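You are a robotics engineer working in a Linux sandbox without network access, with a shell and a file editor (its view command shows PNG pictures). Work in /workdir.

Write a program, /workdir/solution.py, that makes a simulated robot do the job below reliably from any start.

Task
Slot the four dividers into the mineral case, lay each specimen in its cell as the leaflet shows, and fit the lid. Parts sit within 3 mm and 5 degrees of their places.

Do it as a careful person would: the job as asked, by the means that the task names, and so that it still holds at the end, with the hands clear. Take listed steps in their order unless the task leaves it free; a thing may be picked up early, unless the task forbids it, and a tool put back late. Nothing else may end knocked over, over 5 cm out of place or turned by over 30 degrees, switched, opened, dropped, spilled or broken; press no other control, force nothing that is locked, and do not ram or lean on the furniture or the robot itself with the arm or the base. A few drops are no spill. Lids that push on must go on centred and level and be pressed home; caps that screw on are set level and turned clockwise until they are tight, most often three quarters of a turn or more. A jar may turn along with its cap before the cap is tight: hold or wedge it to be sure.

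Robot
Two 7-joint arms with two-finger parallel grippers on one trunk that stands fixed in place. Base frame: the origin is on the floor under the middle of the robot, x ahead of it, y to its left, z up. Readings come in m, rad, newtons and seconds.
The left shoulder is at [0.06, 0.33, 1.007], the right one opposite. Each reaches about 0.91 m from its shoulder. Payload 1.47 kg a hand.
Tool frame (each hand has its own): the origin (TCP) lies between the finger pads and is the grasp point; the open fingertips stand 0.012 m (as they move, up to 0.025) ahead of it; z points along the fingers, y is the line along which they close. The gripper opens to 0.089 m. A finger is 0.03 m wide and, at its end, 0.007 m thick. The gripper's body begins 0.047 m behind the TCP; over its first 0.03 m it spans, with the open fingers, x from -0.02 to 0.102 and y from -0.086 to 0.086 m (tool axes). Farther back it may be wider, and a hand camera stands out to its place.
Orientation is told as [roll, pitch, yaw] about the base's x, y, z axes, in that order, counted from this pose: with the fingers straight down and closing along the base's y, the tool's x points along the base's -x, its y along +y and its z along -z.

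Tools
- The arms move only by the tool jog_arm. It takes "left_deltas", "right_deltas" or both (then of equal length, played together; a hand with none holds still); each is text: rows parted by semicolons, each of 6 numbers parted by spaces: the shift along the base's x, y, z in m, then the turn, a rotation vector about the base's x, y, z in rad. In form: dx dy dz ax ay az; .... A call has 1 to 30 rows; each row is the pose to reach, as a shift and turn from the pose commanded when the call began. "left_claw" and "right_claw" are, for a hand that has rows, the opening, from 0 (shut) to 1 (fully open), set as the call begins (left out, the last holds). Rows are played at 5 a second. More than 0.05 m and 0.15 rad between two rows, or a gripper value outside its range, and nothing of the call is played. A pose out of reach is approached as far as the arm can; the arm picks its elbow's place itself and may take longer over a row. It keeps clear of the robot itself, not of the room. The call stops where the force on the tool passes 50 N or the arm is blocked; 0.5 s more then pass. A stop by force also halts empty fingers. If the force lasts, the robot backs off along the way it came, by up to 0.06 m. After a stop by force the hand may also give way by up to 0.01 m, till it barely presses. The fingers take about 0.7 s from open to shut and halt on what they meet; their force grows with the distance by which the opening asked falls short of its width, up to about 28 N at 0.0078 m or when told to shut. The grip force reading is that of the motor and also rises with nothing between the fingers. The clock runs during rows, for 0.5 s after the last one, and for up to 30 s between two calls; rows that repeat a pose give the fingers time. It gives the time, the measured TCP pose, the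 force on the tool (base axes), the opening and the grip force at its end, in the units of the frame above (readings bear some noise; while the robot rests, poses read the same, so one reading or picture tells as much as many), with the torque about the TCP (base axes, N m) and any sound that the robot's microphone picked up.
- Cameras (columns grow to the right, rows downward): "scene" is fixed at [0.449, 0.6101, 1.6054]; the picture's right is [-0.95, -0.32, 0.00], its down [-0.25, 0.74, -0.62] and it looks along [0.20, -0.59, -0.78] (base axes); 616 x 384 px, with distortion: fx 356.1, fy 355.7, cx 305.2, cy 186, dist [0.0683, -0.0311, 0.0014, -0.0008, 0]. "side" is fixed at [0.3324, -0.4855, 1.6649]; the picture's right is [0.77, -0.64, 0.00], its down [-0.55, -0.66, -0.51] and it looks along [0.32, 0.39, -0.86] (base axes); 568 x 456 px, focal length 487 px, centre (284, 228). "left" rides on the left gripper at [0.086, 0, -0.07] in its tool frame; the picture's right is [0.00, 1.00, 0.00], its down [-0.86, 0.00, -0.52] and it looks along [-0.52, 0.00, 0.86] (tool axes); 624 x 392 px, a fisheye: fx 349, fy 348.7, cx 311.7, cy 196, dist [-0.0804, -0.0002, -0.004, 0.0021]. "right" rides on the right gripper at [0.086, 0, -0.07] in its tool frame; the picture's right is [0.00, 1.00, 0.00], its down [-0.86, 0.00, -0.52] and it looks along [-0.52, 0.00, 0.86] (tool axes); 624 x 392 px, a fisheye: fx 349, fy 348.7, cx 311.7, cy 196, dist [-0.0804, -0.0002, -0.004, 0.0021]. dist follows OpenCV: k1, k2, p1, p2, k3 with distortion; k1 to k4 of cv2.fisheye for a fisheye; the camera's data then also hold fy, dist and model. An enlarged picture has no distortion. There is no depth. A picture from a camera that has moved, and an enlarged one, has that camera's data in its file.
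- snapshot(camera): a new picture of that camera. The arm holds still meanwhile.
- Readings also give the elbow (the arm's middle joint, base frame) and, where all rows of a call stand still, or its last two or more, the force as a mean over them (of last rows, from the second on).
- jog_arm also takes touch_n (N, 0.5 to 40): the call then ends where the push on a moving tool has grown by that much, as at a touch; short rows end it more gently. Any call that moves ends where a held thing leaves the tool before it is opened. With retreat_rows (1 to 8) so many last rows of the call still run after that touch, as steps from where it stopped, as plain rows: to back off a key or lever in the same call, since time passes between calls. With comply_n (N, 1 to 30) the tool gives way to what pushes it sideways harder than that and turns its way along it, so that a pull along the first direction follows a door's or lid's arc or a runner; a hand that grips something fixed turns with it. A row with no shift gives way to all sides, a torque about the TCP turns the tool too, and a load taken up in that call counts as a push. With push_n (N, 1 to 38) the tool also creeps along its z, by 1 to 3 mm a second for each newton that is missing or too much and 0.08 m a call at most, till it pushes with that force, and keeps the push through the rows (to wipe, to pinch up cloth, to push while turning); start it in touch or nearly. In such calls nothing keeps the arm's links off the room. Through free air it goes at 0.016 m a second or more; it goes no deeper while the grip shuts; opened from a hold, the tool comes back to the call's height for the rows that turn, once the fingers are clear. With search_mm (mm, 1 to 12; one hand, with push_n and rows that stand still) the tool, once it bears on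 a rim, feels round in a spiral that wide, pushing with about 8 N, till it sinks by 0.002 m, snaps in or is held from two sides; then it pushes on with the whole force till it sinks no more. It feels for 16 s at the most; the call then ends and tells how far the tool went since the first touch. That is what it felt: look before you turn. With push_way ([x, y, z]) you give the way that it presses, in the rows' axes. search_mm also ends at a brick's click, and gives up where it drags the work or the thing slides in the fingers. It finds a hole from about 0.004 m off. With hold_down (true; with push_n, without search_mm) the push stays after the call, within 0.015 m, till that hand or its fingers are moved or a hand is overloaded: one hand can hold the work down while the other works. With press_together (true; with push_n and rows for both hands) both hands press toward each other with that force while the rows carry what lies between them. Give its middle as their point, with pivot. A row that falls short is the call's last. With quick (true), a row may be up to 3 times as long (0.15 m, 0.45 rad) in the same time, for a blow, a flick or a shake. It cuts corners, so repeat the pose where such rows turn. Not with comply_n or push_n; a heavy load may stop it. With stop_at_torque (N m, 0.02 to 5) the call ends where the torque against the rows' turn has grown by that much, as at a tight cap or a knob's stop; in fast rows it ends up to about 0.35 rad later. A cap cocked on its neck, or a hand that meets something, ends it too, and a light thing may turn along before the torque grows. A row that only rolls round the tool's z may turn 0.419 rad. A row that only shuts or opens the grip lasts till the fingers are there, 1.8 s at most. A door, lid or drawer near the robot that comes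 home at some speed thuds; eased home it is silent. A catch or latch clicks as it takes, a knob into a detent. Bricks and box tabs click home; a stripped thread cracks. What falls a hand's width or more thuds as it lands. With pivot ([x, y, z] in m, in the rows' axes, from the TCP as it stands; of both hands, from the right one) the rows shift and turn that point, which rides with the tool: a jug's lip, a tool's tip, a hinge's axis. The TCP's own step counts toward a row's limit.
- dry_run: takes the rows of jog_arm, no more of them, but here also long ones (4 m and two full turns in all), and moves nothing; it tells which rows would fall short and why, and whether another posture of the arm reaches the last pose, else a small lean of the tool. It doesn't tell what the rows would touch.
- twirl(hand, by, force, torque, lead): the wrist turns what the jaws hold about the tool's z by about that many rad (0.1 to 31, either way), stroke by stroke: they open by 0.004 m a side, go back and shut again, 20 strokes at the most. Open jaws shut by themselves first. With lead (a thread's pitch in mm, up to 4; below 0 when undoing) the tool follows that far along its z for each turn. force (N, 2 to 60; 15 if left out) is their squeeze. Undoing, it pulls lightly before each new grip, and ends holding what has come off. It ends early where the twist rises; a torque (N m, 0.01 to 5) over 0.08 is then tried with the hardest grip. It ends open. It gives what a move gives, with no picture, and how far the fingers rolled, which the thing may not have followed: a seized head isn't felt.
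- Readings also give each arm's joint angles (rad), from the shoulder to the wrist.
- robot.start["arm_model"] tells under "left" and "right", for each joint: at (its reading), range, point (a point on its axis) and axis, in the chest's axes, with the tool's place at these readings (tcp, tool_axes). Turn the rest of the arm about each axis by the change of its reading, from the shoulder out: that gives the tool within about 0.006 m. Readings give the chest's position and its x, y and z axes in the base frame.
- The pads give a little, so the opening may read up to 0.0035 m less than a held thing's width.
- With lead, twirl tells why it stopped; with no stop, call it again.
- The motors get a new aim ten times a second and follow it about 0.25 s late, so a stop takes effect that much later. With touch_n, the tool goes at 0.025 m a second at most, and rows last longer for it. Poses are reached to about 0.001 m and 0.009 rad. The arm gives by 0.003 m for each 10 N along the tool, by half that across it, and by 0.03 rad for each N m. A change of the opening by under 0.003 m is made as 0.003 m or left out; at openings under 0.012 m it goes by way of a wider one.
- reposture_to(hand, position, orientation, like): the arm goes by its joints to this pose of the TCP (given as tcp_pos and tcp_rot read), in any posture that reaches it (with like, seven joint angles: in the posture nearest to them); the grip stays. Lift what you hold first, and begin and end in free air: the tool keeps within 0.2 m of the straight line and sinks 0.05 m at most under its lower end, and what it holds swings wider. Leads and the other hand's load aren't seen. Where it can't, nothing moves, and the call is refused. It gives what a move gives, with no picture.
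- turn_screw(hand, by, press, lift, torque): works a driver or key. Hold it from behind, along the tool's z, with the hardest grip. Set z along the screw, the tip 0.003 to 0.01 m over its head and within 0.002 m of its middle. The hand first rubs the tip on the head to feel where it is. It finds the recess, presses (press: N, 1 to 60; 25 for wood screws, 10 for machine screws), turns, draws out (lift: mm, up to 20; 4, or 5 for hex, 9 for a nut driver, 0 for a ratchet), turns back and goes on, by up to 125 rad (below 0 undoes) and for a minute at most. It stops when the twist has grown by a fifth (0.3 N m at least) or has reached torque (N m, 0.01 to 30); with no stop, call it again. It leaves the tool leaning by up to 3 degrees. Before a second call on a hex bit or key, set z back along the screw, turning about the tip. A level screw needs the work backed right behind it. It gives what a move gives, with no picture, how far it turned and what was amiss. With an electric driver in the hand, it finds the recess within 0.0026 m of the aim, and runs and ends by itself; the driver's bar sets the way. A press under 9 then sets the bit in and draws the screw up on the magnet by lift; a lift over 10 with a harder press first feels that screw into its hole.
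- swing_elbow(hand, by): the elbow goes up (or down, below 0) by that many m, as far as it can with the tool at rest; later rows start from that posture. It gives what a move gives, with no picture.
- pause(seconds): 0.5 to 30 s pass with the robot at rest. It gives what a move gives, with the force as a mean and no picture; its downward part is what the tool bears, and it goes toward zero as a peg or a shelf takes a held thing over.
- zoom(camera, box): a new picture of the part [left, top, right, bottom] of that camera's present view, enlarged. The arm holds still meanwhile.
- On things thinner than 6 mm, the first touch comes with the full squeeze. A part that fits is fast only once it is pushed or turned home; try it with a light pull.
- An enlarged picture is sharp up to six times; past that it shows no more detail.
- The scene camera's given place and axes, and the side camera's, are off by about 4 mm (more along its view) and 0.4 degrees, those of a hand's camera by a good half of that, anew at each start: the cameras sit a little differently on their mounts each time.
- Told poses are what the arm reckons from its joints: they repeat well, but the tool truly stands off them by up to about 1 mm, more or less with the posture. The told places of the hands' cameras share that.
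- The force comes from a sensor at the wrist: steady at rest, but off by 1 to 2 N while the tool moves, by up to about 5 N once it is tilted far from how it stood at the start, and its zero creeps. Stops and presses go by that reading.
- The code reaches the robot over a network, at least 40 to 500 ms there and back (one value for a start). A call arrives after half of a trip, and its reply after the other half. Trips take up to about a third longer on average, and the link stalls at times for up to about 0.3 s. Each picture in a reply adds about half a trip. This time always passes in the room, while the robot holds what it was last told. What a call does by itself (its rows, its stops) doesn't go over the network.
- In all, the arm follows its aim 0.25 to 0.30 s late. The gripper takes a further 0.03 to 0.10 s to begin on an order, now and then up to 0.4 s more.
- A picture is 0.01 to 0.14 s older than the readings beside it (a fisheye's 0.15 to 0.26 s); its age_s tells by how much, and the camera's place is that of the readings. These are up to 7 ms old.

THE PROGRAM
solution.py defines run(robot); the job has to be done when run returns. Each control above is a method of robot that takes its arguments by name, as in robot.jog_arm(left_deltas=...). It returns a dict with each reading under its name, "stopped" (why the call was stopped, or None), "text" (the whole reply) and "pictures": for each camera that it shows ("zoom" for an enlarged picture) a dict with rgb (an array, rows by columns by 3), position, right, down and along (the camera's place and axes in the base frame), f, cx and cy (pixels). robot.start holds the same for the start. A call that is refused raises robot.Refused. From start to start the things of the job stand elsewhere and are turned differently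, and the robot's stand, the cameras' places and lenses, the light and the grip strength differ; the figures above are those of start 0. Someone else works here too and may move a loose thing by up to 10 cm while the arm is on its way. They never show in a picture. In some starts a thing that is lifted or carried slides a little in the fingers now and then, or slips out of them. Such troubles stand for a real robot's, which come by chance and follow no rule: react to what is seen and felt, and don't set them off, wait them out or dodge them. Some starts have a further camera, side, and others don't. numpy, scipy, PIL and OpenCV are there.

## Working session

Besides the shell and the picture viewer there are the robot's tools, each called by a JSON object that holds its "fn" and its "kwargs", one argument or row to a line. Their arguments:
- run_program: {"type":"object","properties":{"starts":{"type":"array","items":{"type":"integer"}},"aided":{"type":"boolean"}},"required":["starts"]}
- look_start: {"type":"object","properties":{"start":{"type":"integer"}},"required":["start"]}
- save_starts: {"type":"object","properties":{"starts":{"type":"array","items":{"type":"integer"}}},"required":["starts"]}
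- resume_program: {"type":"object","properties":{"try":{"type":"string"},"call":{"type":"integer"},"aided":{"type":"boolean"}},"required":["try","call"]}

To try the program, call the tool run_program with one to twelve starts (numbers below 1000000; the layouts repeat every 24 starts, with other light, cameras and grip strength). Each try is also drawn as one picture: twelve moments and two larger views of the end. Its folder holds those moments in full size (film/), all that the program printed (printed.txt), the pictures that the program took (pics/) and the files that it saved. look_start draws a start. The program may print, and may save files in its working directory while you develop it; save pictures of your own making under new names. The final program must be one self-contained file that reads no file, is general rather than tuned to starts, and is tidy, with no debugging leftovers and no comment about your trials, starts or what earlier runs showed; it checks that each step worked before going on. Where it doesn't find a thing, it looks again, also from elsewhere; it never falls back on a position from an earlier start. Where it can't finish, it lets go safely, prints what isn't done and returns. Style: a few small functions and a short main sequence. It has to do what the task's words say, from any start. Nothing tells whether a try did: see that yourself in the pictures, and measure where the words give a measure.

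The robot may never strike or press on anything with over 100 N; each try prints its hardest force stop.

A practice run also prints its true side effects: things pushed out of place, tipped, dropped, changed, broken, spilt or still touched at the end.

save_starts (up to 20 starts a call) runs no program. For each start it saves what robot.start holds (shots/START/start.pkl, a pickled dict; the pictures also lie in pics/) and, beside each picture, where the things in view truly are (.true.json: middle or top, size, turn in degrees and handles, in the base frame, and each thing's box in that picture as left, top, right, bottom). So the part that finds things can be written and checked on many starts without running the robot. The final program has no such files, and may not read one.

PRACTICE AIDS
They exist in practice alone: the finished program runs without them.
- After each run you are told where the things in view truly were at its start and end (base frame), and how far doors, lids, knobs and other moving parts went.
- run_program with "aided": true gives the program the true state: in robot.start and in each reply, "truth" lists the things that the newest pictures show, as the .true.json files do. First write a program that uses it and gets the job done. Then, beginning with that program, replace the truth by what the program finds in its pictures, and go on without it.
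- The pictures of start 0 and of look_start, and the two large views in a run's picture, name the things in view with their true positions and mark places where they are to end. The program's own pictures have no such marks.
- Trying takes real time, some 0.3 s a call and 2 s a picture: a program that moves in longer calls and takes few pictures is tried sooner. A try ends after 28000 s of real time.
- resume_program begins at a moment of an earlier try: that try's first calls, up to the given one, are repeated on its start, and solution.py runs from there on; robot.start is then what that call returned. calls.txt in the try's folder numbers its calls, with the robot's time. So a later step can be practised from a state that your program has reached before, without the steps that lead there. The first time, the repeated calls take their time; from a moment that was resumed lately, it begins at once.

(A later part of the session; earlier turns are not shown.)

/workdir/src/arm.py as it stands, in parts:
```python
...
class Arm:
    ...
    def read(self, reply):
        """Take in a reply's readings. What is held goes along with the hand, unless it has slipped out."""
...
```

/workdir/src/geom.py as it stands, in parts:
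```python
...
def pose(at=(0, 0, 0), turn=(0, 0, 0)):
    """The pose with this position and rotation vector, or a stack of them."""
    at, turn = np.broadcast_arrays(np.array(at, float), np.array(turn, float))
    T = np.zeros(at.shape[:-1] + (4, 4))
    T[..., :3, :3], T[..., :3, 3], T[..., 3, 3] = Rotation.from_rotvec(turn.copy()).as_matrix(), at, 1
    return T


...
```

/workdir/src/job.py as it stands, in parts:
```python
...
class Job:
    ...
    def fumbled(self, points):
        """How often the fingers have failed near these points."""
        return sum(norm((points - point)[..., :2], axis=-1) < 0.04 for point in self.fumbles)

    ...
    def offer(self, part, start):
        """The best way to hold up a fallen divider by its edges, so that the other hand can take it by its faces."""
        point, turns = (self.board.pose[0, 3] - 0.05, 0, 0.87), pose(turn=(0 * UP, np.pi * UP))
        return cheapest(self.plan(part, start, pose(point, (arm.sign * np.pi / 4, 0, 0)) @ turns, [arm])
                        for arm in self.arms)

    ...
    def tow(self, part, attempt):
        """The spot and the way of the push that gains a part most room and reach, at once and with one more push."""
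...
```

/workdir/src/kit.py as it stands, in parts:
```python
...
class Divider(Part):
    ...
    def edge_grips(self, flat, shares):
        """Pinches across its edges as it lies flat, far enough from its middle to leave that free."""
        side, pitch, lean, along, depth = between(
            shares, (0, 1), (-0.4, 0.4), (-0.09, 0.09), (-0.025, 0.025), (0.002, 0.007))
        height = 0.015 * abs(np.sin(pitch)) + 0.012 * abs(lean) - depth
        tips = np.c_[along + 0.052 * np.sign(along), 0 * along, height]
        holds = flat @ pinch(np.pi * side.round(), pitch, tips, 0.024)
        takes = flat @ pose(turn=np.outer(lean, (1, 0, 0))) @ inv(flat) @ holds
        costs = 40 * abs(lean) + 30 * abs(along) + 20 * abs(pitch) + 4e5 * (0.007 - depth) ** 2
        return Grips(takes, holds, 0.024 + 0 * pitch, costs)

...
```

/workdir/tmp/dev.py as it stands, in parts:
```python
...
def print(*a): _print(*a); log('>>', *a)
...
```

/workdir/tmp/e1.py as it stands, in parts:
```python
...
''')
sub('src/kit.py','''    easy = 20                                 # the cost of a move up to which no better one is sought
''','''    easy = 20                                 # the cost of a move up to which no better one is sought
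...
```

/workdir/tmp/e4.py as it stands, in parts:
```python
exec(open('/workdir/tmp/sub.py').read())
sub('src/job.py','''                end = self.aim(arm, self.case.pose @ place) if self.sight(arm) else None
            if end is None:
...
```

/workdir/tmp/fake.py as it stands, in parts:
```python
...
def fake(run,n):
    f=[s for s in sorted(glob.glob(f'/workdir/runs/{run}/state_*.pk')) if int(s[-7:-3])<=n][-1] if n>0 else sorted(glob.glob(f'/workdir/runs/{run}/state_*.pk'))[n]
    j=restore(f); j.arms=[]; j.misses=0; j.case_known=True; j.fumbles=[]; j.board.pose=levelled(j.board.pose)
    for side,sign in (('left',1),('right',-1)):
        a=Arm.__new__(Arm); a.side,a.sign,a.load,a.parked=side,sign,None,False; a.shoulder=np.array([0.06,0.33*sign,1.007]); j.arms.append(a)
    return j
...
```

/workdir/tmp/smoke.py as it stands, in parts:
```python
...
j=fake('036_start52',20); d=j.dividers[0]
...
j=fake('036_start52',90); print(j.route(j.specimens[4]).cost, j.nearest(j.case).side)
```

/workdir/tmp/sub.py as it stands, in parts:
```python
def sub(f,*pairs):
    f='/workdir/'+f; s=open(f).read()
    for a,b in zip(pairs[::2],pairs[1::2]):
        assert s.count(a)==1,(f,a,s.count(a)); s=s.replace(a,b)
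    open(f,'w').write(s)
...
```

```bash
cd /workdir; cat src/arm.py src/geom.py; cat tmp/smoke.py
```

```text
# ---------------------------------------------------------------- arms

PALM = [((0.046, 0.172, 0.06), (0.003, 0, -0.077)), ((0.09, 0.07, 0.06), (0.065, 0, -0.077)),
        ((0.11, 0.11, 0.2), (0, 0, -0.2))]          # gripper body, camera and wrist, as sizes and middles
POSTURE = [-0.7, 0.3, 0.0, 1.6, 0.0, 1.3, 0.0]      # joint angles of a resting arm


def tip(width):
    """How far the fingertips stand ahead of the TCP at this opening."""
    return 0.025 - 2.5 * (width - 0.018) ** 2


def skin(size):
    """Points on a box's broad sides, and close together round its far end."""
    end = [box((*size[:2], 0), (0, 0, size[2] / 2), step) for step in ((0.0012, 1, 1), (1, 0.0012, 1))]
    return np.unique(np.vstack([box(size, step=(0.01, 1, 0.004)), *end]), axis=0)


def fingers(width, shape=box):
    """The convex pieces of both fingers in the tool's frame, at one opening or at each of several."""
    width = np.asarray(width)[..., None]
    return [shape(size) + np.stack([0 * width, side * (width / 2 + out), tip(width) - back], -1)
            for side in (-1, 1) for size, out, back in (((0.030, 0.007, 0.037), 0.0035, 0.0185),
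                                                        ((0.015, 0.007, 0.031), 0.0102, 0.0215),
                                                        ((0.024, 0.02, 0.040), 0.008, 0.057))]


def hand(T, widths, shape=skin):
    """Points all over the fingers, the gripper's body and the wrist, for a stack of tool poses."""
    body = np.vstack([box(size, middle, 0.045) for size, middle in PALM])
    return np.concatenate([put(T, np.concatenate(fingers(widths + np.zeros(len(T)), shape), 1)), put(T, body)], 1)


def raised(T, height):
    """A tool pose lifted to this height, unless it is higher."""
    return nudge(T, max(0, height - T[2, 3]) * UP)


def backed(T, distance=0.05):
    """A tool pose drawn back along its fingers."""
    return T @ pose(np.multiply.outer(distance, -UP))


class Arm:
    """One arm with its gripper, its camera and the part that it holds."""

    def __init__(self, robot, side):
        self.robot, self.side, self.sign = robot, side, 1 if side == "left" else -1
        self.shoulder = np.array([0.06, 0.33 * self.sign, 0]) + robot.start["chest position"]
        self.load, self.grip, self.parked = None, None, False
        self.read(robot.start)
        self.lens, self.mount, self.aim = robot.start["pictures"][side], np.eye(4), self.pose
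        self.camera = inv(self.pose) @ camera_pose(self.lens)

    def read(self, reply):
        """Take in a reply's readings. What is held goes along with the hand, unless it has slipped out."""
        self.pose = pose(reply[self.side + "_tcp_pos"])
        self.pose[:3, :3] = Rotation.from_euler("xyz", reply[self.side + "_tcp_rot"]).as_matrix() * [-1, 1, -1]
        self.width, self.joints, self.elbow = (reply[self.side + key] for key in ("_width", "_joint angles", "_elbow"))
        if self.load:
            self.load.pose = self.pose @ self.grip
            if self.width < 0.002 or "left the tool" in str(reply["stopped"]):
                self.load.pose[2, 3], self.load = BOARD + FLOOR + self.load.height, None
        return reply

    def bodies(self):
        """The convex pieces of the hand, and the forearm."""
        forearm = np.r_[box((0.13, 0.13, 0.13), put(self.pose, -0.25 * UP)), box((0.13, 0.13, 0.13), self.elbow)]
        return [put(self.pose, piece) for piece in fingers(self.width) + [box(*piece) for piece in PALM]] + [forearm]

    def bearing(self, point):
        return np.arctan2(point[..., 1] - self.shoulder[1], point[..., 0] - self.shoulder[0])

    def room(self, T):
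        """How far tool poses stay within the arm's reach and the wrist's travel; below 0 is beyond."""
        along = T[..., :3, 2]
        span = T[..., :3, 3] - 0.2468 * along - self.shoulder
        axial = (span * along).sum(-1)
        out = span - axial[..., None] * along
        stretch = np.hypot(axial, norm(out, axis=-1) - 0.076)
        roll = np.arctan2((out * T[..., :3, 1]).sum(-1), (out * T[..., :3, 0]).sum(-1))
        bend = 2 * stretch - 0.245 - np.arcsin(axial / norm(span, axis=-1))
        return np.min([0.644 - stretch, (2.75 - abs(roll)) / 10, (bend - 0.2) / 10, (-along[..., 2] - 0.45) / 5], 0)

    def jog(self, poses, width=None, **how):
        """Play tool poses as rows; tells whether the arm got to the last one."""
        self.parked = False
        if width is not None:
            how[self.side + "_claw"] = float(np.clip(width / OPEN, 0, 1))
        for first in range(0, len(poses), 30):
            batch = poses[first:first + 30]
            rows = [np.r_[(T - self.aim)[:3, 3], turn_of(T @ inv(self.aim))] for T in batch]
            how[self.side + "_deltas"] = ";".join(" ".join(f"{value:.5f}" for value in row) for row in rows)
            stopped = self.read(self.robot.jog_arm(**how))["stopped"]
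            # Rows count from the commanded pose; the readings scatter round it, so they only correct it in part.
            row = min(batch, key=lambda T: np.dot(apart(T, self.pose), (1, 0.1))) if stopped else batch[-1]
            miss = np.dot(apart(row, self.pose), (1, 0.1))
            self.aim = blend(row, self.pose, 0.25 if miss < 0.003 else 1.0)
            if stopped or miss > 0.007:
                return False
        return True

    def move(self, *goals, pace=1.0, **how):
        """Go through tool poses in straight lines, turning as the wrist can; after the first, a load stays high."""
        poses, last = [], np.r_[self.aim[:3, 3], attitude(self.aim)]
        middle = self.bearing(last) + self.sign * self.joints[6]
        last[3] = middle + wrap(last[3] - middle)
        for goal in goals:
            new = np.r_[goal[:3, 3], attitude(goal)]
            new[3] = self.bearing(new) + wrap(new[3] - self.bearing(new))
            step = new - last
            count = int(max(norm(step[:3]) / 0.028, (abs(step[3]) + norm(step[4:])) / 0.08) / pace) + 1
            rows = last + np.outer((1 - np.cos(np.pi * (np.arange(count) + 1) / count)) / 2, step)
            leg = tool_pose(rows[:, :3], rows[:, 3], rows[:, 4:])
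            poses.extend(map(self.over, leg) if self.load and poses else leg)
            last = new
        return self.jog(poses + poses[-1:], **how)

    def travel(self, goal, **how):
        """Go to a pose over all that stands on the table; an arm that falls short tries again from its rest."""
        for attempt in range(2):
            if attempt or abs(self.joints[2]) > 1.4:
                self.park()
            if self.move(raised(self.aim, 0.86), raised(goal, 0.86), goal, **how):
                return True
        return False

    def feel(self, goal, force, step=0.00125):
        """Go straight to a pose until the hand feels this force; tells how far short of it it ended."""
        count = int(np.dot(apart(self.aim, goal), (1, 0.1)) / step) + 1
        self.jog(blend(self.aim, goal, np.r_[np.arange(count) + 1, count] / count), touch_n=force)
        return apart(self.pose, goal)[0]

    def open_to(self, width):
        self.jog([self.aim] * 2, width)

    def let_go(self, spare, distance=0.05, snug=False):
        """Open the fingers by so much and draw them back; in a snug cell they narrow early, not to lift its walls."""
        self.load, opening = None, self.width + spare
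        self.open_to(opening)
        if snug:
            self.move(backed(self.aim, 0.011), pace=0.1)
            self.open_to(opening - 0.0035)
        self.move(backed(self.aim, distance), pace=0.2)

    def over(self, T, height=0.055):
        """A tool pose raised until all of the held part is at least this high above the board."""
        return nudge(T, max(0, BOARD + height - put(T @ self.grip, np.vstack(self.load.solids))[:, 2].min()) * UP)

    def park(self):
        """Go to a rest at the robot's side, and untwist the arm there."""
        if not self.parked:
            rest = tool_pose((0.48, 0.71 * self.sign, 1.03), 0.7 * self.sign)
            if not self.move(raised(self.aim, 0.92), rest) or abs(self.joints[2]) > 0.8:
                with suppress(self.robot.Refused):
                    self.read(self.robot.reposture_to(hand=self.side, position=rest[:3, 3].tolist(), like=POSTURE,
                                                      orientation=[0, 0, wrap(0.7 * self.sign + np.pi)]))
                    self.aim = self.pose
        self.parked = True

    def zoom(self, frame):
        return self.robot.zoom(camera=self.side, box=frame)["pictures"]["zoom"]

    def look(self, point=None, span=None):
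        """An enlarged view of what lies within this span about a point, or else the camera's whole view."""
        size = np.array(self.lens["rgb"].shape[1::-1])
        middle = half = size / 2
        if span:
            seen = put(inv(self.pose @ self.camera), point)
            half = np.clip(np.arctan(span / 2 / norm(seen)) * self.lens["f"], 52, 190)
            middle = np.clip(seen[:2] / norm(seen) * 1.03 * self.lens["f"] + middle, half, size - half)
        picture = self.zoom([int(v) for v in np.r_[middle - half, middle + half]])
        self.pose = camera_pose(picture) @ inv(self.camera)
        in_view = fingers(self.width) + [box((0.04, 0.16, 0.02), (0, 0, -0.057))]
        return View(picture, self.mount, [put(self.pose, piece) for piece in in_view])

    def facing(self, T, point, distance):
        """Tool poses shifted so that a point lies at this distance in the middle of the camera's view."""
        camera = T @ self.camera
        return nudge(T, point - camera[..., :3, 3] - (distance * camera[..., :3, 2].T).T)

    def vantage(self, point, distance, azimuth, zenith, solids):
        """A pose within reach and clear of the solids from which the camera looks at a point about that way."""
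        way = np.array([np.cos(azimuth) * np.sin(zenith), np.sin(azimuth) * np.sin(zenith), -np.cos(zenith)])

        def poses(shares):
            heading, x, y, back = between(shares, (-3.2, 3.2), (-0.9, 0.9), (-0.9, 0.9), (0, 0.25))
            return self.facing(tool_pose((0, 0, 0), heading, np.c_[x, y]), point, distance + back)

        def cost(shares):
            T = poses(shares)
            gaps = clearance(hand(nudge(T, -0.015 * UP), OPEN, box), solids)
            return (norm((T @ self.camera)[:, :3, 2] - way, axis=1) + 0.5 * (1 + T[:, 2, 2]) + 0.5 * shares[:, 3]
                    + 100 * np.maximum(0.015 - self.room(T), 0) + 1000 * (0.01 - gaps))
        return poses(search(cost, 4, 600))[0]


# ---------------------------------------------------------------- geometry

def pose(at=(0, 0, 0), turn=(0, 0, 0)):
    """The pose with this position and rotation vector, or a stack of them."""
    at, turn = np.broadcast_arrays(np.array(at, float), np.array(turn, float))
    T = np.zeros(at.shape[:-1] + (4, 4))
    T[..., :3, :3], T[..., :3, 3], T[..., 3, 3] = Rotation.from_rotvec(turn.copy()).as_matrix(), at, 1
    return T


def turn_of(T):
    """A pose's rotation vector."""
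    return Rotation.from_matrix(T[..., :3, :3]).as_rotvec()


def yaw_of(T):
    return np.arctan2(T[..., 1, 0] - T[..., 0, 1], T[..., 0, 0] + T[..., 1, 1])


def put(T, points):
    """Points moved by a pose, or by each of a stack of poses."""
    shift = T[:, None, :3, 3] if T.ndim > 2 else T[:3, 3]
    return np.asarray(points, float) @ np.swapaxes(T[..., :3, :3], -1, -2) + shift


def nudge(T, shift=(0, 0, 0), turn=(0, 0, 0)):
    """T shifted, and turned about its own origin, along the base's axes."""
    return pose(T[..., :3, 3] + shift, turn) @ pose(-T[..., :3, 3]) @ T


def levelled(T):
    """A pose set flat on the board."""
    return pose([*T[:2, 3], BOARD], yaw_of(T) * UP)


def blend(A, B, share):
    """The pose, or the poses, that lie this share of the way from A to B."""
    return nudge(A, np.multiply.outer(share, (B - A)[:3, 3]), np.multiply.outer(share, turn_of(B @ inv(A))))


def apart(A, B):
    """The distance and the angle between two poses."""
    return norm(A[:3, 3] - B[:3, 3]), norm(turn_of(inv(A) @ B))


def wrap(angle):
    return (angle + np.pi) % (2 * np.pi) - np.pi


def box(size, middle=(0, 0, 0), step=np.inf):
    """The corners of a box, or a grid of points in it."""
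    counts = np.maximum(np.ceil(np.divide(size, step)), 1).astype(int) + 1
    return np.array(list(product(*(np.linspace(-.5, .5, count) for count in counts)))) * size + middle


def frame(size, width, middle):
    """The four bars of a rectangular frame."""
    return [box(np.where(axis, width, size), middle + side * (np.array(size) - width) / 2 * axis)
            for axis in np.eye(3)[:2] for side in (-1, 1)]


def faces(corners):
    """The planes of a convex body, as rows of outward normal and offset."""
    return np.unique(ConvexHull(corners).equations.round(5), axis=0)


def clearance(points, solids, ample=0.01):
    """How far each set of points keeps from the solids and from all that is under them, up to what is ample."""
    flat = np.float32(points.reshape(-1, 3).T)
    gaps, least, most = np.full(flat.shape[1], ample, float), flat.min(1, initial=9), flat.max(1, initial=-9)
    for corners in solids:
        low, high = np.float32(corners.min(0) - (ample, ample, 9)), np.float32(corners.max(0) + ample)
        if (low < most).all() and (least < high).all():
            near = np.flatnonzero(((flat > low[:, None]) & (flat < high[:, None])).all(0))
            planes = faces(np.r_[corners, corners * [1, 1, 0]])
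            gaps[near] = np.minimum(gaps[near], (planes[:, :3] @ flat[:, near] + planes[:, 3:]).max(0))
    return gaps.reshape(points.shape[:-1]).min(-1)


def search(cost, size, count=2500):
    """The point of a unit cube, of so many dimensions, with about the least cost."""
    tries = RANDOM.random((count, size))
    for _ in range(7):
        best = tries[np.argsort(cost(tries))[:20]]
        steps = RANDOM.normal(size=(240, size)) * 10 ** RANDOM.uniform(-2.7, -0.7, (240, size))
        tries = np.r_[best, np.clip(np.repeat(best, 12, 0) + steps, 0, 1)]
    return best[:1]


def between(shares, *ranges):
    """The columns of shares from 0 to 1, each stretched to its range."""
    return [low + (high - low) * share for share, (low, high) in zip(shares.T, ranges)]


def tool_pose(at, heading, lean=(0, 0)):
    """A hand pointing down: its camera's side faces the heading, its fingers lean along x and y."""
    return pose(at, np.dot(lean, [(0, -1, 0), (1, 0, 0)])) @ pose(turn=np.multiply.outer(heading, UP)) @ DOWN


def attitude(T):
    """The heading and the lean of a tool pose."""
    x, y, z = np.moveaxis(T[..., :3, 2], -1, 0)
    ratio = 1 / np.sinc(np.arctan2(np.hypot(x, y), -z) / np.pi)
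    return np.stack([yaw_of(T @ DOWN), x * ratio, y * ratio], -1)
exec(open('/workdir/tmp/fake.py').read())
import ast,builtins
src=''.join(open(f'/workdir/src/{f}.py').read() for f in 'head consts stones geom view kit arm job'.split())
import symtable
top=symtable.symtable(src,'s','exec'); G={s.get_name() for s in top.get_symbols() if s.is_assigned() or s.is_imported() or s.is_namespace()}
def walk(t):
    for s in t.get_symbols():
        if s.is_global() and s.is_referenced() and s.get_name() not in G and not hasattr(builtins,s.get_name()): print('UNDEFINED',t.get_name(),s.get_name())
    for c in t.get_children(): walk(c)
walk(top)
views=[load(f) for f in sorted(glob.glob('/workdir/runs/036_start48/00[1-6]_sweep.pkl'))]; j=FakeJob(); j.sweep=lambda: views
print(j.survey(),[(t.name,t.pose[:2,3].round(2)) for t in j.dividers])
for kind in (Divider,Specimen,Lid):
    for k,(j,part,views,tr,n) in enumerate(cases('036_start52',kind)):
        if k>1: break
        T0=part.pose; part.pose=nudge(T0,(0.003,0.002,0))
        part.pose,_=part.measure(j.upon(part,views,part in j.dividers)); T,s=part.measure(j.upon(part,views),[part.pose])
        print(part.name,round(s,2),np.round(apart(T,T0),4))
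j=fake('036_start52',20); d=j.dividers[0]
print(j.route(d).cost, j.detour(d).cost)
d.pose=pose((0.56,0.0,0.75))@pose(turn=(0,0,1.57))@pose(turn=(1.57,0,0)); print(j.offer(d,d.pose).cost, j.tow(d).shape)
print(cheapest(j.plan(d,d.pose,j.tow(d)[-1:],kind=partial(presses,spot)) for spot in d.handles()).cost)
j=fake('036_start52',90); print(j.route(j.specimens[4]).cost, j.nearest(j.case).side)
```

```bash
cd /workdir; cp -r src old/src15; python3 - <<'E'
exec(open('/workdir/tmp/sub.py').read())
sub('src/job.py','axis=-1) < 0.04 for point','axis=-1) < 0.03 for point')
sub('src/kit.py','(-0.4, 0.4), (-0.09, 0.09), (-0.025, 0.025)','(-0.4, 0.4), (-0.05, 0.05), (-0.025, 0.025)')
s=open('tmp/smoke.py').read()
i=s.index("d.pose=pose((0.56"); k=s.index("j=fake('036_start52',90)")
s=s[:i]+"""d.pose=pose((0.56,0.0,0.75))@pose(turn=(0,0,1.57))@pose(turn=(1.57,0,0)); print(j.offer(d,d.pose).cost)
spot,way=j.tow(d,0); print(spot,way.shape)
"""+s[k:]
open('tmp/smoke.py','w').write(s)
E
awk 'length>120' src/*.py; time python3 tmp/smoke.py; cat tmp/fake.py; cat tmp/x1.py; cat tmp/mkres.py; cat src/view.py
```

```text
True [('far long divider', array([0.59, 0.27])), ('near long divider', array([0.55, 0.27])), ('left short divider', array([ 0.81, -0.26])), ('right short divider', array([ 0.77, -0.26]))]
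far long divider 0.82 [0.     0.0001]
far long divider 0.87 [0.001  0.0012]
jasper 0.8 [0.     0.0001]
jasper 0.83 [0.     0.0003]
lid 0.82 [0. 0.]
lid 0.73 [0.     0.0001]
0.5446284807357598 inf
12.43958666945864
[0.55055684 0.10750755 0.75      ] (16, 4, 4)
4.189419212923716 left
exec(open('/workdir/tmp/bench.py').read())
def fake(run,n):
    f=[s for s in sorted(glob.glob(f'/workdir/runs/{run}/state_*.pk')) if int(s[-7:-3])<=n][-1] if n>0 else sorted(glob.glob(f'/workdir/runs/{run}/state_*.pk'))[n]
    j=restore(f); j.arms=[]; j.misses=0; j.case_known=True; j.fumbles=[]; j.board.pose=levelled(j.board.pose)
    for side,sign in (('left',1),('right',-1)):
        a=Arm.__new__(Arm); a.side,a.sign,a.load,a.parked=side,sign,None,False; a.shoulder=np.array([0.06,0.33*sign,1.007]); j.arms.append(a)
    return j
def thing(j,name): return [t for t in j.things if t.name.startswith(name)][0]
def blockers(j,part,T,w):
    pts=hand(T[None],w); out=[]
    for t in [j.board]+j.things:
        if t is not part and t.pose is not None:
            g=clearance(pts,t.bodies())[0]
            if g<0.003: out.append((t.name,round(float(g)*1e3,1)))
    g=clearance(pts,j.holders)[0]
    return out+([('holders',round(float(g)*1e3,1))] if g<0.003 else [])

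_BUDGET[0] = 330
def run(robot):
    job = resumed(robot)
    part = next(t for t in job.dividers + job.specimens + [job.lid] if t not in job.done)
    print(part.name, job.install(part))
    job.finish()
"""mkres.py RUN:CALL ...: writes tmp/res.py with the job states of those runs at those calls"""
import sys,re,glob,pickle,base64
S={}
for a in sys.argv[1:]:
    run,call=a.split(':'); call=int(call); txt=open(f'/workdir/runs/{run}/log.txt').read()
    looks=[int(m[2]) for m in re.finditer(r'c(\d+) look (\d+)',txt) if int(m[1])<=call]
    f=[s for s in sorted(glob.glob(f'/workdir/runs/{run}/state_*.pk')) if int(s[-7:-3])<=max(looks)][-1]
    st=pickle.load(open(f,'rb')); st.pop('truth')
    t=[float(m[2]) for m in re.finditer(r'c(\d+) t(\d+) ',txt) if int(m[1])<=call][-1]
    print(f,t,st['seated']); S[t]=st
open('/workdir/tmp/res.py','w').write('''
import base64
_STATES = pickle.loads(base64.b64decode(%r))
class _Robot:
    def __init__(self, robot):
        self._r = robot; self.start = dict(robot.start)
        for k, v in robot.pause(seconds=0.5).items(): self.start[k] = v
        self.start['pictures'] = {s: robot.snapshot(camera=s)['pictures'][s] for s in ('left', 'right')}
    def __getattr__(self, k): return getattr(self._r, k)
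def resumed(robot):
    job = Job(_Robot(robot)); _STATE = _STATES[min(_STATES, key=lambda t: abs(t - job.arms[0].robot.start['time_s']))]
    for t in job.things + [job.board]: t.pose = _STATE[t.name]
    for a, m in zip(job.arms, _STATE['mounts']): a.mount = m
    job.holders = _STATE['holders'][:8]; job.board.pose = levelled(job.board.pose); job.case_known = True; job.anchor = job.case.pose
    for t in job.things:
        if t.name in _STATE['seated']: job.seat(t)
    return job
'''%base64.b64encode(pickle.dumps(S)))


# ---------------------------------------------------------------- pictures

def camera_pose(picture):
    axes = Rotation.from_matrix(np.c_[picture["right"], picture["down"], picture["along"]])
    return pose(picture["position"], axes.as_rotvec())


def shade(colour):
    """Colours as two hue terms and a brightness, each in units of how much it varies with the light."""
    red, green, blue = np.moveaxis(np.log(np.add(colour, 12.0)), -1, 0)
    return np.stack([(red - green) / 0.1, (blue - green) / 0.1, (red + green + blue) / 0.8], -1)


def likeness(colour, light=1):
    """For each of the known colours, how likely it is that a pixel shows it; the specimens may also glare."""
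    known, glossy = np.array(list(COLOURS.values())), np.isin(list(COLOURS), list(SPECIMENS))
    chance = sum(weight * (1 + ((shade(colour)[..., None, :] - shade(lit)) ** 2).sum(-1) / 4) ** -4
                 for lit, weight in ((light * known, 1), (np.minimum(1.5 * known, 255), 0.4 * glossy)))
    return dict(zip(COLOURS, np.moveaxis(chance / chance.sum(-1, keepdims=True), -1, 0)))


def sample(image, pixels, beyond=0):
    """An image's values at a 2-d array of pixels."""
    return cv2.remap(image, np.float32(pixels), None, cv2.INTER_LINEAR, borderValue=beyond)


def cuts(corners, points):
    """Whether a convex body may reach in between these points."""
    planes = faces(corners)
    return (points @ planes[:, :3].T + planes[:, 3]).min(0).max() < -0.003


class View:
    """An undistorted picture with the pose of its camera and the fingers that stand in it."""

    def __init__(self, picture, mount, hand):
        self.camera, self.hand = camera_pose(picture) @ mount, hand
        self.f, self.centre = picture["f"], np.array([picture["cx"], picture["cy"]]) - 0.5
        self.rgb = cv2.GaussianBlur(picture["rgb"].astype(np.float32), (0, 0), 0.8)
        self.free = np.ones(self.rgb.shape[:2], np.uint8)

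    def pixels(self, points):
        seen = (points - self.camera[:3, 3]) @ self.camera[:3, :3]
        return seen[..., :2] / np.maximum(seen[..., 2:], 1e-3) * self.f + self.centre

    def scale(self, point):
        """Pixels per metre at a point."""
        return self.f / norm(point - self.camera[:3, 3])

    def past(self, solids, points=None):
        """This view without the fingers and these solids, or just those that may hide these points."""
        view = copy(self)
        view.free = self.free.copy()
        for corners in self.hand + solids:
            if points is None or cuts(corners, np.vstack([points, self.camera[:3, 3]])):
                hull = cv2.convexHull(self.pixels(corners).clip(-2e4, 2e4).astype(np.int32))
                cv2.fillConvexPoly(view.free, hull, 0)
                cv2.polylines(view.free, [hull], True, 0, int(0.003 * self.scale(corners.mean(0))) + 1)
        return view

    def colours(self, pixels):
        """The colours at a 2-d array of pixels, and which of them can be seen."""
        return sample(self.rgb, pixels), sample(self.free, pixels) > 0

    def line_gaps(self, point):
        """For each pixel, how far it is from a long straight edge, at the scale of things near a point."""
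        blank, scale = np.ones_like(self.free), self.scale(point)
        for channel in (0, 2):
            level = np.uint8(80 * np.log(self.rgb[..., channel] + 12) - 195)
            lines = cv2.createLineSegmentDetector(quant=1.0).detect(level)[0]
            for ends in [] if lines is None else lines.reshape(-1, 2, 2):
                if norm(ends[0] - ends[1]) > 0.02 * scale:
                    cv2.polylines(blank, [np.int32(16 * ends)], False, 0, shift=4)
        return cv2.distanceTransform(blank, cv2.DIST_L2, 3) / scale

    def tangents(self, pixels, normals):
        """The planes through the camera that touch an outline at these pixels: normals and offsets."""
        across = np.c_[normals, -((pixels - self.centre) * normals).sum(1) / self.f] @ self.camera[:3, :3].T
        across /= norm(across, axis=1, keepdims=True)
        return np.c_[across, across @ self.camera[:3, 3]]


def creases(corners, eye):
    """Both ends of the sharp edges that a convex body shows to the eye within its outline."""
    hull = ConvexHull(corners)
    front, normals, beside = hull.equations @ np.r_[eye, 1] > 0, hull.equations[:, :3], hull.neighbors
    sharp = (normals[:, None] * normals[beside]).sum(2) < 0.93
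    face, corner = np.nonzero(sharp & front[:, None] & front[beside] & (beside > np.arange(len(front))[:, None]))
    return corners[hull.simplices[face[:, None], (corner[:, None] + (1, 2)) % 3]]


def outline(view, T, corners, creased):
    """Points along a convex body's outline in the picture, and its creases if asked: with pixels and normals."""
    ring = corners[cv2.convexHull(np.float32(view.pixels(put(T, corners))), returnPoints=False)[:, 0]]
    lines = np.stack([ring, np.roll(ring, -1, 0)], 1)
    if creased:
        lines = np.r_[lines, creases(corners, put(inv(T), view.camera[:3, 3]))]
    sides = np.diff(view.pixels(put(T, lines)), axis=1)[:, 0]
    lengths = norm(sides, axis=1)
    counts = np.clip(1.5 * np.sqrt(lengths) - 2, 0, 40).astype(int)
    side = np.repeat(np.arange(len(lines)), counts)
    share = np.concatenate([(np.arange(n) + 1) / (n + 1) for n in counts])[:, None]
    points = lines[side, 0] * (1 - share) + lines[side, 1] * share
    return points, view.pixels(put(T, points)), sides[side, ::-1] * [1, -1] / lengths[side, None]


def edges(view, T, corners, tint, reach):
    """Search across a body's outline for where its tint ends; without a tint, for any edge, at its creases too.

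    Gives the outline's points, the pixels found for them, the normals and how clear each edge is (below 0: hidden).
    """
    points, pixels, normals = outline(view, T, corners, tint is None)
    if not len(points):
        return points, pixels, normals, np.zeros(0)
    n, rows = int(np.clip(reach * view.scale(put(T, corners).mean(0)), 2, 60)) + 5, np.arange(len(points))
    colour, seen = view.colours(pixels[:, None] + np.arange(-n, n + 1)[:, None] * normals[:, None])
    level = uniform_filter1d(np.log(colour + 12), 3, axis=1)
    change = level[:, :-8] - level[:, 8:]
    drop = np.clip(3 * norm(change, axis=2) if tint is None else change @ tint, 0, 1) * seen[:, :-8] * seen[:, 8:]
    steep = norm(colour[:, 3:-5] - colour[:, 5:-3], axis=2)
    at = (np.sqrt(steep) * drop)[:, 1:-1].argmax(1) + 1
    for _ in range(2):
        at = np.clip(at + np.argmax([steep[rows, at + i] for i in (-1, 0, 1)], 0) - 1, 1, 2 * n - 9)
    before, peak, after = (steep[rows, at + i] for i in (-1, 0, 1))
    fine = np.clip((after - before) / np.maximum(2 * (2 * peak - before - after), 1e-6), -1, 1)
    found = pixels + (at + fine + 4 - n)[:, None] * normals
    return points, found, normals, np.where(seen[:, n - 5:n + 6].all(1), drop[rows, at], -1)


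def fit(views, T, marks, slack, reaches):
    """Move the pose T until the outlines of its marks, (corners, tint), lie on edges in the views.

    slack is how far T may be off, as shifts along and turns about its own axes; the cameras of all but
    the last view may be a little off too. Gives the pose and the share of outline that is borne out.
    """
    start, slack = T, np.r_[slack, np.full(3 * len(views) - 3, 0.0005), 0, 0, 0]
    step, shifts = 0 * slack, np.zeros((len(views), 3))
    for reach in reaches:
        rows = []
        for index, view in enumerate(views):
            for corners, tint in marks(T, view.camera[:3, 3]) if callable(marks) else marks:
                points, found, normals, clear = edges(view, nudge(T, shifts[index]), corners, tint, reach)
                rows.append(np.c_[points, view.tangents(found, normals), clear, np.full(len(clear), index)])
        rows = np.vstack(rows)
        points, across, (offset, clear, index) = rows[:, :3], rows[:, 3:6], rows[:, 6:].T
        if (clear > 0).sum() < 12:
            return start, 0.0
        own = (np.eye(len(views))[index.astype(int), :, None] * across[:, None]).reshape(len(points), -1)
        for _ in range(4):
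            miss = (put(T, points) * across).sum(1) + own @ shifts.ravel() - offset
            slope = np.c_[across @ start[:3, :3], np.cross(points, across @ T[:3, :3]), own] * slack
            weight = (clear > 0.3) * clear / (1 + (miss / (reach / 4)) ** 2) ** 2 / (reach / 2) ** 2
            step -= np.linalg.solve(slope.T * weight @ slope + np.eye(len(step)), slope.T @ (weight * miss) + step)
            shift, turn, *shifts = (step * slack).reshape(-1, 3)
            T, shifts = start @ pose(shift, turn), np.array(shifts)
    return T, np.mean((abs(miss) < reach / 2) & (clear > 0.3)) / max(np.mean(clear >= 0), 0.4)


def ring(size, width, weight):
    """A stencil of four strips along the inside of a rectangle's sides."""
    return [(np.ptp(bar, axis=0)[:2], bar.mean(0)[:2], weight / 4) for bar in frame((*size, 0), width, 0)]


def match(chart, stencil, yaw, step):
    """Slide a turned stencil of weighted rectangles, (size, middle, weight), over a chart."""
    half = int(max(norm(np.abs(middle) + np.divide(size, 2)) for size, middle, _ in stencil) / step) + 1
    cells, kernel = np.dstack(np.mgrid[-half:half + 1, -half:half + 1]) * step @ pose(turn=yaw * UP)[:2, :2], 0
    for size, middle, weight in stencil:
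        mask = np.clip((np.divide(size, 2) - abs(cells - middle)) / step + 0.5, 0, 1).prod(-1)
        kernel = kernel + weight * mask / mask.sum()
    return cv2.filter2D(np.float32(chart), -1, kernel, borderType=cv2.BORDER_REPLICATE)


class Chart:
    """Several views laid together as one map of the table's colours, seen from straight above."""
    step = 0.002
    cells = np.stack(np.meshgrid(np.arange(0.44, 0.94, step), np.arange(-0.72, 0.66, step), [BOARD + 0.018],
                                 indexing="ij"), -1)[:, :, 0]

    def __init__(self, views):
        self.maps, total = dict.fromkeys(COLOURS, 0), 0
        for view in views:
            colour, seen = view.past([]).colours(view.pixels(self.cells))
            shown = colour[seen & (self.cells[..., 0] < 0.84)]
            board = np.median(shown[np.argsort(shown[:, 0] - shown[:, 2])[:len(shown) // 8]], axis=0)
            weight = seen / norm(self.cells - view.camera[:3, 3], axis=2) ** 16
            likes = likeness(colour, np.clip(board / COLOURS["board"], 0.7, 1.4))
            self.maps = {name: self.maps[name] + weight * like for name, like in likes.items()}
            total = total + weight
        nearest = tuple(distance_transform_edt(total == 0, return_indices=True)[1])
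        self.maps = {name: like[nearest] / total[nearest] for name, like in self.maps.items()}

    def under(self, solids):
        """Which cells lie under or close beside these solids."""
        mask = np.zeros(self.cells.shape[:2], np.uint8)
        for corners in solids:
            cv2.fillConvexPoly(mask, cv2.convexHull(np.int32((corners - self.cells[0, 0])[:, 1::-1] / self.step)), 1)
        return cv2.dilate(mask, np.ones((7, 7)))

    def find(self, part, chance):
        """The pose at which all of a part's stencils match best, weighed by each cell's chance, or None."""
        chart = sum(self.maps[name] for name in part.colours)
        scores = chance * np.array([np.min([match(chart, stencil, yaw, self.step) for stencil in part.stencils], 0)
                                    for yaw in part.yaws])
        turn, row, column = np.unravel_index(scores.argmax(), scores.shape)
        if scores.max() > 0.05:
            return pose([*self.cells[row, column, :2], BOARD + part.height], part.yaws[turn] * UP)
        return None
real	1m46.336s
user	2m11.254s
sys	0m2.774s
```

```bash
cd /workdir; grep -l "^RAKE" runs/*/log.txt | while read f; do echo $f $(grep "^RAKE" $f | cut -c1-40 | awk '{print $2,$3}' | sort | uniq -c | tr '\n' ';'); done; cat tmp/dev2.py
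```

```text
runs/023_start23/log.txt 1 far long;
runs/023_start25/log.txt 1 left short;
runs/023_start40/log.txt 13 quartz [;
runs/024_start30/log.txt 15 left short;
runs/024_start31/log.txt 2 calcite [; 1 calcite [619.7; 1 calcite [619.8; 1 calcite [620.6; 1 calcite [621.7; 1 calcite [622.6; 1 calcite [623.5; 1 calcite [623.7; 1 calcite [623.9; 1 calcite [624.; 1 calcite [624.1; 1 calcite [625.1; 1 calcite [625.4; 1 calcite [626.1;
runs/024_start32/log.txt 13 far long;
runs/024_start34/log.txt 15 right short;
runs/024_start64/log.txt 15 left short;
runs/025_start30/log.txt 16 left short;
runs/026_start34/log.txt 1 right short;
runs/027_start64/log.txt 2 left short;
runs/028_start31/log.txt 1 calcite [;
runs/030_start30/log.txt 8 left short;
runs/031_start30/log.txt 8 left short;
runs/032_start35/log.txt 1 rhodonite [621.;
runs/034_start43/log.txt 1 obsidian [619.2; 1 obsidian [623.2; 1 obsidian [623.4; 1 obsidian [623.6; 1 obsidian [623.9; 2 obsidian [624.1; 1 obsidian [625.9; 1 obsidian [627.3;
runs/037_start61/log.txt 3 far long;
runs/037_start66/log.txt 21 right short;
runs/038_start61/log.txt 1 far long;
runs/039_start66/log.txt 12 right short;
runs/040_start66/log.txt 12 right short;
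runs/041_start66/log.txt 12 right short;
runs/042_start66/log.txt 12 right short;
runs/043_start66/log.txt 10 right short;

# ---- development scaffolding 2
def _fmt(T): return 'None' if T is None else '%s yaw %.1f tilt %.1f' % ((T[:3, 3] * 1e3).round(1), np.degrees(yaw_of(T)), np.degrees(np.arccos(min(1, T[2, 2]))))
def _true(part):
    t = LAST['truth']; t = t.get('things', []) if isinstance(t, dict) else t
    key = 'mineral' if part.name == 'case' else part.name.split(' ', 1)[-1]
    c = [x for x in t if key in x['name']]
    if not c or part.pose is None: return ''
    x = min(c, key=lambda x: norm(np.array(x['centre']) - part.pose[:3, 3]))
    return 'TRUE %s yaw %s tilt %s' % (x['centre'], x['yaw'] + 90, x.get('tilt'))
def _wrap(cls, name, after, tag=None):
    f = getattr(cls, name)
    def g(self, *a, **k):
        old = TAG[0]
        if tag: TAG[0] = tag + ('_' + a[0].name.replace(' ', '')[:8] if a and hasattr(a[0], 'name') else '')
        t0 = _time.process_time(); out = f(self, *a, **k); TAG[0] = old
        s = after(self, out, *a, **k)
        if s: log(s, '(%.0fs)' % (_time.process_time() - t0))
        return out
    setattr(cls, name, g)
def _off(job, part):
    D = min((inv(job.case.pose @ p) @ part.pose for p in part.places), key=lambda D: norm(turn_of(D)))
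    return 'off %s mm %s deg' % ((D[:3, 3] * 1e3).round(1), np.degrees(turn_of(D)).round(1))
def _dump(job):
    state = {t.name: t.pose for t in job.things + [job.board]}
    state.update(mounts=[a.mount for a in job.arms], holders=job.holders, seated=[t.name for t in job.done], looks=_count[0], truth=LAST['truth'])
    pickle.dump(state, open('state_%04d.pk' % _count[0], 'wb'))
_wrap(Part, 'best', lambda s, o, v, g, *k: '  best %s %s support %.2f d %s %s' % (s.name, _fmt(o[0]), o[1], ((o[0] - s.pose)[:3, 3] * 1e3).round(1), np.degrees(turn_of(o[0] @ inv(s.pose))).round(1)))
_wrap(Specimen, 'measure', lambda s, o, v, *k: '  fit %s %s support %.2f' % (s.name, _fmt(o[0]), o[1]))
_wrap(Part, 'refine', lambda s, o, v, k: '  refine %s %s support %.2f d %s %s' % (s.name, _fmt(o[0]), o[1], ((o[0] - s.pose)[:3, 3] * 1e3).round(1), np.degrees(turn_of(o[0] @ inv(s.pose))).round(1)))
_wrap(Job, 'survey', lambda s, o: 'SURVEY ' + '; '.join('%s %s' % (t.name, None if t.pose is None else t.pose[:2, 3].round(3)) for t in s.things), 'survey')
_wrap(Job, 'sweep', lambda s, o: 'SWEEP', 'sweep')
_wrap(Job, 'calibrate', lambda s, o, a: 'CALIB %s %s %s %s case %s' % (a.side, o, (a.mount[:3, 3] * 1e3).round(1), (turn_of(a.mount) * 1e3).round(1), _fmt(s.case.pose)), 'calib')
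_wrap(Job, 'measure', lambda s, o, p: (_dump(s), 'MEASURE %s %s %s %s %s' % (p.name, o, _fmt(p.pose), _true(p), _off(s, p) if hasattr(p, 'places') and s.inside(p.pose) else ''))[1], 'meas')
_wrap(Job, 'route', lambda s, o, p: 'ROUTE %s %s %s cost %.1f w %.1f+%.1f take %s hold %s' % (p.name, o.arm.side, 'seat' if s.inside(o.goal) else 'REST %s' % o.goal[:3, 3].round(3), o.cost, o.width * 1e3, (o.opening - o.width) * 1e3, attitude(p.pose @ o.take).round(2), attitude(o.goal @ o.hold).round(2)))
_wrap(Job, 'detour', lambda s, o, p, *k: 'DETOUR %s %s cost %.1f' % (p.name, None if o.goal is None else o.goal[:3, 3].round(3), o.cost))
_wrap(Job, 'inspect', lambda s, o: (_dump(s), 'INSPECT missing %s call %d' % ([t.name for t in s.dividers + s.specimens if t not in s.done], LAST['calls']))[1])
_wrap(Job, 'unstack', lambda s, o: (_dump(s), 'UNSTACK call %d' % LAST['calls'])[1])
_wrap(Job, 'take', lambda s, o, p, m: 'TAKE %s %s width %.1f (%.1f)' % (p.name, o, m.arm.width * 1e3, m.width * 1e3), 'take')
_wrap(Job, 'sight', lambda s, o, a: (_dump(s), 'SIGHT %s %s %s %s' % (a.load.name, o, _fmt(a.load.pose), _true(a.load)) if a.load else 'SIGHT lost')[1], 'sight')
_wrap(Job, 'aim', lambda s, o, a, g: '  aim None' if o is None else '  aim off %s gap %.1f' % (((inv(g) @ o @ a.grip)[:3, 3] * 1e3).round(1), clearance(hand(o[None], a.width + a.load.release), s.solids(a.load))[0] * 1e3))
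_wrap(Arm, 'feel', lambda s, o, g, f, *k: '  feel %.0fN left %.1f' % (f, o * 1e3))
_wrap(Job, 'rake', lambda s, o, p, n: 'RAKE %s %s' % (p.name, _fmt(p.pose)))
_wrap(Job, 'put_down', lambda s, o, *a: 'PUTDOWN')
_wrap(Job, 'carry', lambda s, o, p, m: 'CARRY %s %s' % (p.name, _off(s, p)))
_wrap(Job, 'install', lambda s, o, p: (_dump(s), 'INSTALL %s %s call %d t %.0f' % (p.name, o, LAST['calls'], LAST['reply']['time_s']))[1])

_install = Job.install
_BUDGET = [260]
def _limited(self, part):
    self.limit = LAST['calls'] + _BUDGET[0]
    out = _install(self, part); self.limit = 1e9
    return out
Job.install = _limited
_locate = Job.locate
Job.locate = lambda self, part: LAST['calls'] < getattr(self, 'limit', 1e9) and _locate(self, part)

_DROPS = {}
_lay = Job.lay
def _drop(self, arm, goal):
    plan = _DROPS.get(arm.load.name)
    if not plan or not self.inside(goal): return _lay(self, arm, goal)
    where = plan.pop(0); end = self.aim(arm, goal); part = arm.load
    if end is None: return False
    if np.ndim(where): mid = nudge(arm.over(end), (put(self.case.pose, (*where, 0)) - (end @ arm.grip)[:3, 3]) * (1, 1, 0))
    else: mid = blend(arm.over(arm.aim), arm.over(end), where)
    way = (mid - arm.aim)[:3, 3] * (1, 1, 0)
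    self.use(arm).move(arm.over(arm.aim), mid)
    log('DROP', part.name, where, _fmt(part.pose))
    arm.open_to(arm.width + 0.014)
    arm.move(nudge(mid, 0.025 * way / norm(way) + 0.002 * UP), width=0)
    arm.open_to(0)
    return not arm.load
Job.lay = _drop
```

```bash
cd /workdir; for r in 032_start35 034_start43 037_start61 030_start30; do echo == $r; grep -n -E "^(MEASURE|ROUTE|RAKE|TAKE|INSTALL|CARRY|DETOUR)|left the tool" runs/$r/log.txt | grep -B6 -A3 -m1 "RAKE" | cut -c1-190; done
```

```text
== 032_start35
910:ROUTE rhodonite right seat cost 4.0 w 34.3+9.6 take [ 2.12 -0.03 -0.21] hold [-0.61 -0.06  0.21] (20s)
918:TAKE rhodonite True width 33.7 (34.3) (0s)
929:   c637 t1838 r 32 [0.6131 0.1158 0.7876] [-0.55 -0.04  0.21] err [-0.2 -0.2 20.9] [-1. -0. -4.] F [-0.6, 0.5, 0.2] w 0.0 22.1 q [ 0.9  1.1 -0.6  1.   0.8  1.2  0.9] {'touch_n': 2.0} SHO
933:CARRY rhodonite off [-0.1  0.1 -0. ] mm [-0.2 -0.  -0.4] deg (4s)
945:MEASURE rhodonite True [621.  124.9 767.5] yaw 24.7 tilt 0.7  off [4.7 7.1 0.5] mm [-0.7 -0.1 24.4] deg (2s)
946:ROUTE rhodonite left seat cost 113.1 w 34.3+8.5 take [ 1.09  0.03 -0.09] hold [ 0.66 -0.01 -0.08] (159s)
954:RAKE rhodonite [621.  114.6 767.5] yaw 37.3 tilt 0.7 (12s)
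966:MEASURE rhodonite True [621.  114.4 767.2] yaw 35.1 tilt 0.6  off [ 5.1 -3.2  0.2] mm [-0.6 -0.1 34.8] deg (1s)
967:ROUTE rhodonite left REST [ 0.573 -0.114  0.759] cost 4.9 w 31.8+4.3 take [-0.6   0.03  0.1 ] hold [-1.21  0.08  0.08] (28s)
977:TAKE rhodonite True width 31.3 (31.8) (0s)
== 034_start43
945:MEASURE obsidian True [615.4  13.5 767.4] yaw 3.3 tilt 0.3  off [-1.1 10.1  0.4] mm [-0.2  0.2  3.2] deg (2s)
957:MEASURE obsidian True [615.4  13.3 767. ] yaw 3.4 tilt 0.4  off [-1.2 10.4 -0. ] mm [-0.3  0.4  3.3] deg (1s)
969:MEASURE calcite True [617.1 -64.1 767.1] yaw 0.0 tilt 0.5  off [0.5 0.5 0.1] mm [ 0.1 -0.5 -0.1] deg (1s)
983:MEASURE obsidian True [615.5  13.6 767.9] yaw 3.1 tilt 0.3  off [-1.  11.   0.9] mm [-0.1 -0.3  3. ] deg (1s)
984:DETOUR obsidian [0.616 0.003 0.767] cost 111.0 (176s)
985:ROUTE obsidian left seat cost 111.0 w 34.5+6.8 take [-2.48  0.    0.01] hold [-2.54 -0.    0.01] (190s)
992:RAKE obsidian [619.2   7.3 767.9] yaw 3.1 tilt 0.3 (15s)
1004:MEASURE obsidian True [622.    4.9 767.3] yaw 3.2 tilt 0.3  off [5.3 2.7 0.3] mm [-0.  -0.3  3.2] deg (1s)
1005:DETOUR obsidian [0.617 0.002 0.767] cost 110.6 (150s)
1006:ROUTE obsidian left seat cost 110.6 w 34.6+14.0 take [ 0.68  0.02 -0.01] hold [ 0.62  0.02 -0.01] (164s)
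== 037_start61
68:TAKE far long divider True width 4.0 (4.0) (0s)
70:   c53 t178 l 14 [0.7048 0.0571 0.8344] [-1.57 -0.   -0.09] err [-105.6  243.8   -0.3] [ 1. 10.  2.] F [0.1, -0.2, 0.2] w 0.0 23.1 q [ 0.5  0.4 -0.5  1.9  0.4  0.9 -1.8]  M [0.03, 0.01, -
71:CARRY far long divider off [-243.7 -106.     0. ] mm [-0.6  0.1  0.1] deg (1s)
80:MEASURE far long divider True [604.7 319.9 754.7] yaw -90.1 tilt 113.8   (2s)
81:DETOUR far long divider [0.636 0.    0.87 ] cost 125.7 (3s)
82:ROUTE far long divider left REST [0.636 0.    0.87 ] cost 125.7 w 24.0+3.2 take [ 1.57 -0.33  0.  ] hold [ 0.    0.   -0.79] (6s)
90:RAKE far long divider [604.7 294.8 754.7] yaw -82.4 tilt 113.8 (10s)
99:MEASURE far long divider True [599.6 283.1 754.1] yaw -87.8 tilt 110.0   (2s)
100:DETOUR far long divider [0.636 0.    0.87 ] cost 23.7 (1s)
101:ROUTE far long divider left REST [0.636 0.    0.87 ] cost 23.7 w 24.0+3.6 take [ 1.61 -0.26 -0.01] hold [ 0.    0.   -0.79] (3s)
== 030_start30
10:MEASURE left short divider True [ 824.2 -213.1  753.1] yaw -90.1 tilt 78.1 TRUE [0.825, -0.214, 0.754] yaw 0.0 tilt 68  (2s)
11:ROUTE left short divider right REST [0.637 0.    0.87 ] cost 1105.0 w 24.0+16.0 take [-1.57 -0.12  0.  ] hold [3.14 0.   0.79] (1s)
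17:RAKE left short divider [ 817.1 -325.2  753.1] yaw -124.4 tilt 78.1 (6s)
26:MEASURE left short divider True [ 852.8 -245.3  747.4] yaw -100.2 tilt 90.1 TRUE [0.859, -0.22, 0.747] yaw -12.0 tilt 80  (2s)
27:ROUTE left short divider right REST [0.637 0.    0.87 ] cost 1038.9 w 24.0+13.2 take [-1.77  0.15  0.29] hold [2.99 0.39 0.75] (1s)
33:RAKE left short divider [ 825.4 -342.3  747.4] yaw -120.8 tilt 90.1 (6s)
```

```bash
cd /workdir; sed -n 975,990p runs/034_start43/log.txt | cut -c1-120; sed -n 72,80p runs/037_start61/log.txt | cut -c1-120; grep -c . runs/034_start43/calls.txt; ls runs | tail -8
```

```text
   c740 look 322 meas_obsidian
   c742 t3662 r 32 [0.6235 0.0195 0.8594] [ 1.85 -0.13  0.07] err [-0.  -0.2  0.6] [-2.  1. -1.] F [-0.5, 0.1, -0.5] w 0
   c743 look 323 meas_obsidian
   c744 look 324 meas_obsidian
   c745 look 325 meas_obsidian
  refine case [673.4   2.7 748.3] yaw 0.1 tilt 0.0 support 0.71 d [-0.1 -0.7  0.3] [-0. -0. -0.] (0s)
  fit obsidian [615.5  13.6 767.9] yaw 3.1 tilt 0.3 support 0.69 (0s)
  fit obsidian [615.5  13.6 767.9] yaw 3.1 tilt 0.3 support 0.68 (0s)
MEASURE obsidian True [615.5  13.6 767.9] yaw 3.1 tilt 0.3  off [-1.  11.   0.9] mm [-0.1 -0.3  3. ] deg (1s)
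DETOUR obsidian [0.616 0.003 0.767] cost 111.0 (176s)
ROUTE obsidian left seat cost 111.0 w 34.5+6.8 take [-2.48  0.    0.01] hold [-2.54 -0.    0.01] (190s)
   c747 t3703 r 46 [0.6166 0.0123 0.8239] [-1.34  0.01 -0.02] err [-0.1 -0.7  0.4] [1. 2. 4.] F [-0.2, 0.3, -0.7] w 0.0 
   c748 t3708 r 38 [0.6166 0.0123 0.7789] [-1.34  0.01 -0.02] err [ 0.1  0.3 23.7] [1. 2. 4.] F [-1.1, 0.1, -0.3] w 0.0 
  feel 2N left 23.7 (0s)
   c749 t3714 r 30 [0.6228 0.0017 0.8022] [-1.34  0.01 -0.02] err [-0.2  2.7  0.5] [8. 0. 6.] F [-2.3, 2.0, 4.4] w 0.0 2
   c750 t3721 r 30 [0.6226 0.0044 0.8027] [-1.33  0.01 -0.01] err [ 0.5 -0.5 -0.1] [-2. -0. -2.] F [-2.2, 1.2, 4.6] w 0.
   c54 t181 l 11 [0.6353 0.2451 0.9154] [-1.16 -0.11  0.06] err [ 0.1 -0.7 -0.2] [ 0.  1. -0.] F [0.1, -0.2, 0.0] w 0.08
   c55 look 21 meas_farlongd
   c57 t189 l 33 [0.6294 0.3567 0.9154] [ 1.01 -0.03 -0.11] err [-0.2 -0.2  0.2] [-0. -2.  2.] F [0.1, -0.1, -0.1] w 0.0
   c58 look 22 meas_farlongd
   c59 t196 l 27 [0.5165 0.2644 0.9019] [2.14 0.38 0.51] err [ 0.6 -0.3 -0.3] [-3.  4. -0.] F [0.1, -0.1, -0.1] w 0.0887
   c60 look 23 meas_farlongd
  best far long divider [604.7 319.9 754.7] yaw -90.0 tilt 66.2 support 0.99 d [  5.7  20.8 -13.8] [ -0.1 -66.7  -0.1] (
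  best far long divider [604.7 319.9 754.7] yaw -90.1 tilt 113.8 support 0.99 d [ 0. -0. -0.] [-0.  0. -0.] (0s)
MEASURE far long divider True [604.7 319.9 754.7] yaw -90.1 tilt 113.8   (2s)
1765
037_start65
037_start66
038_start61
039_start66
040_start66
041_start66
042_start66
043_start66
```

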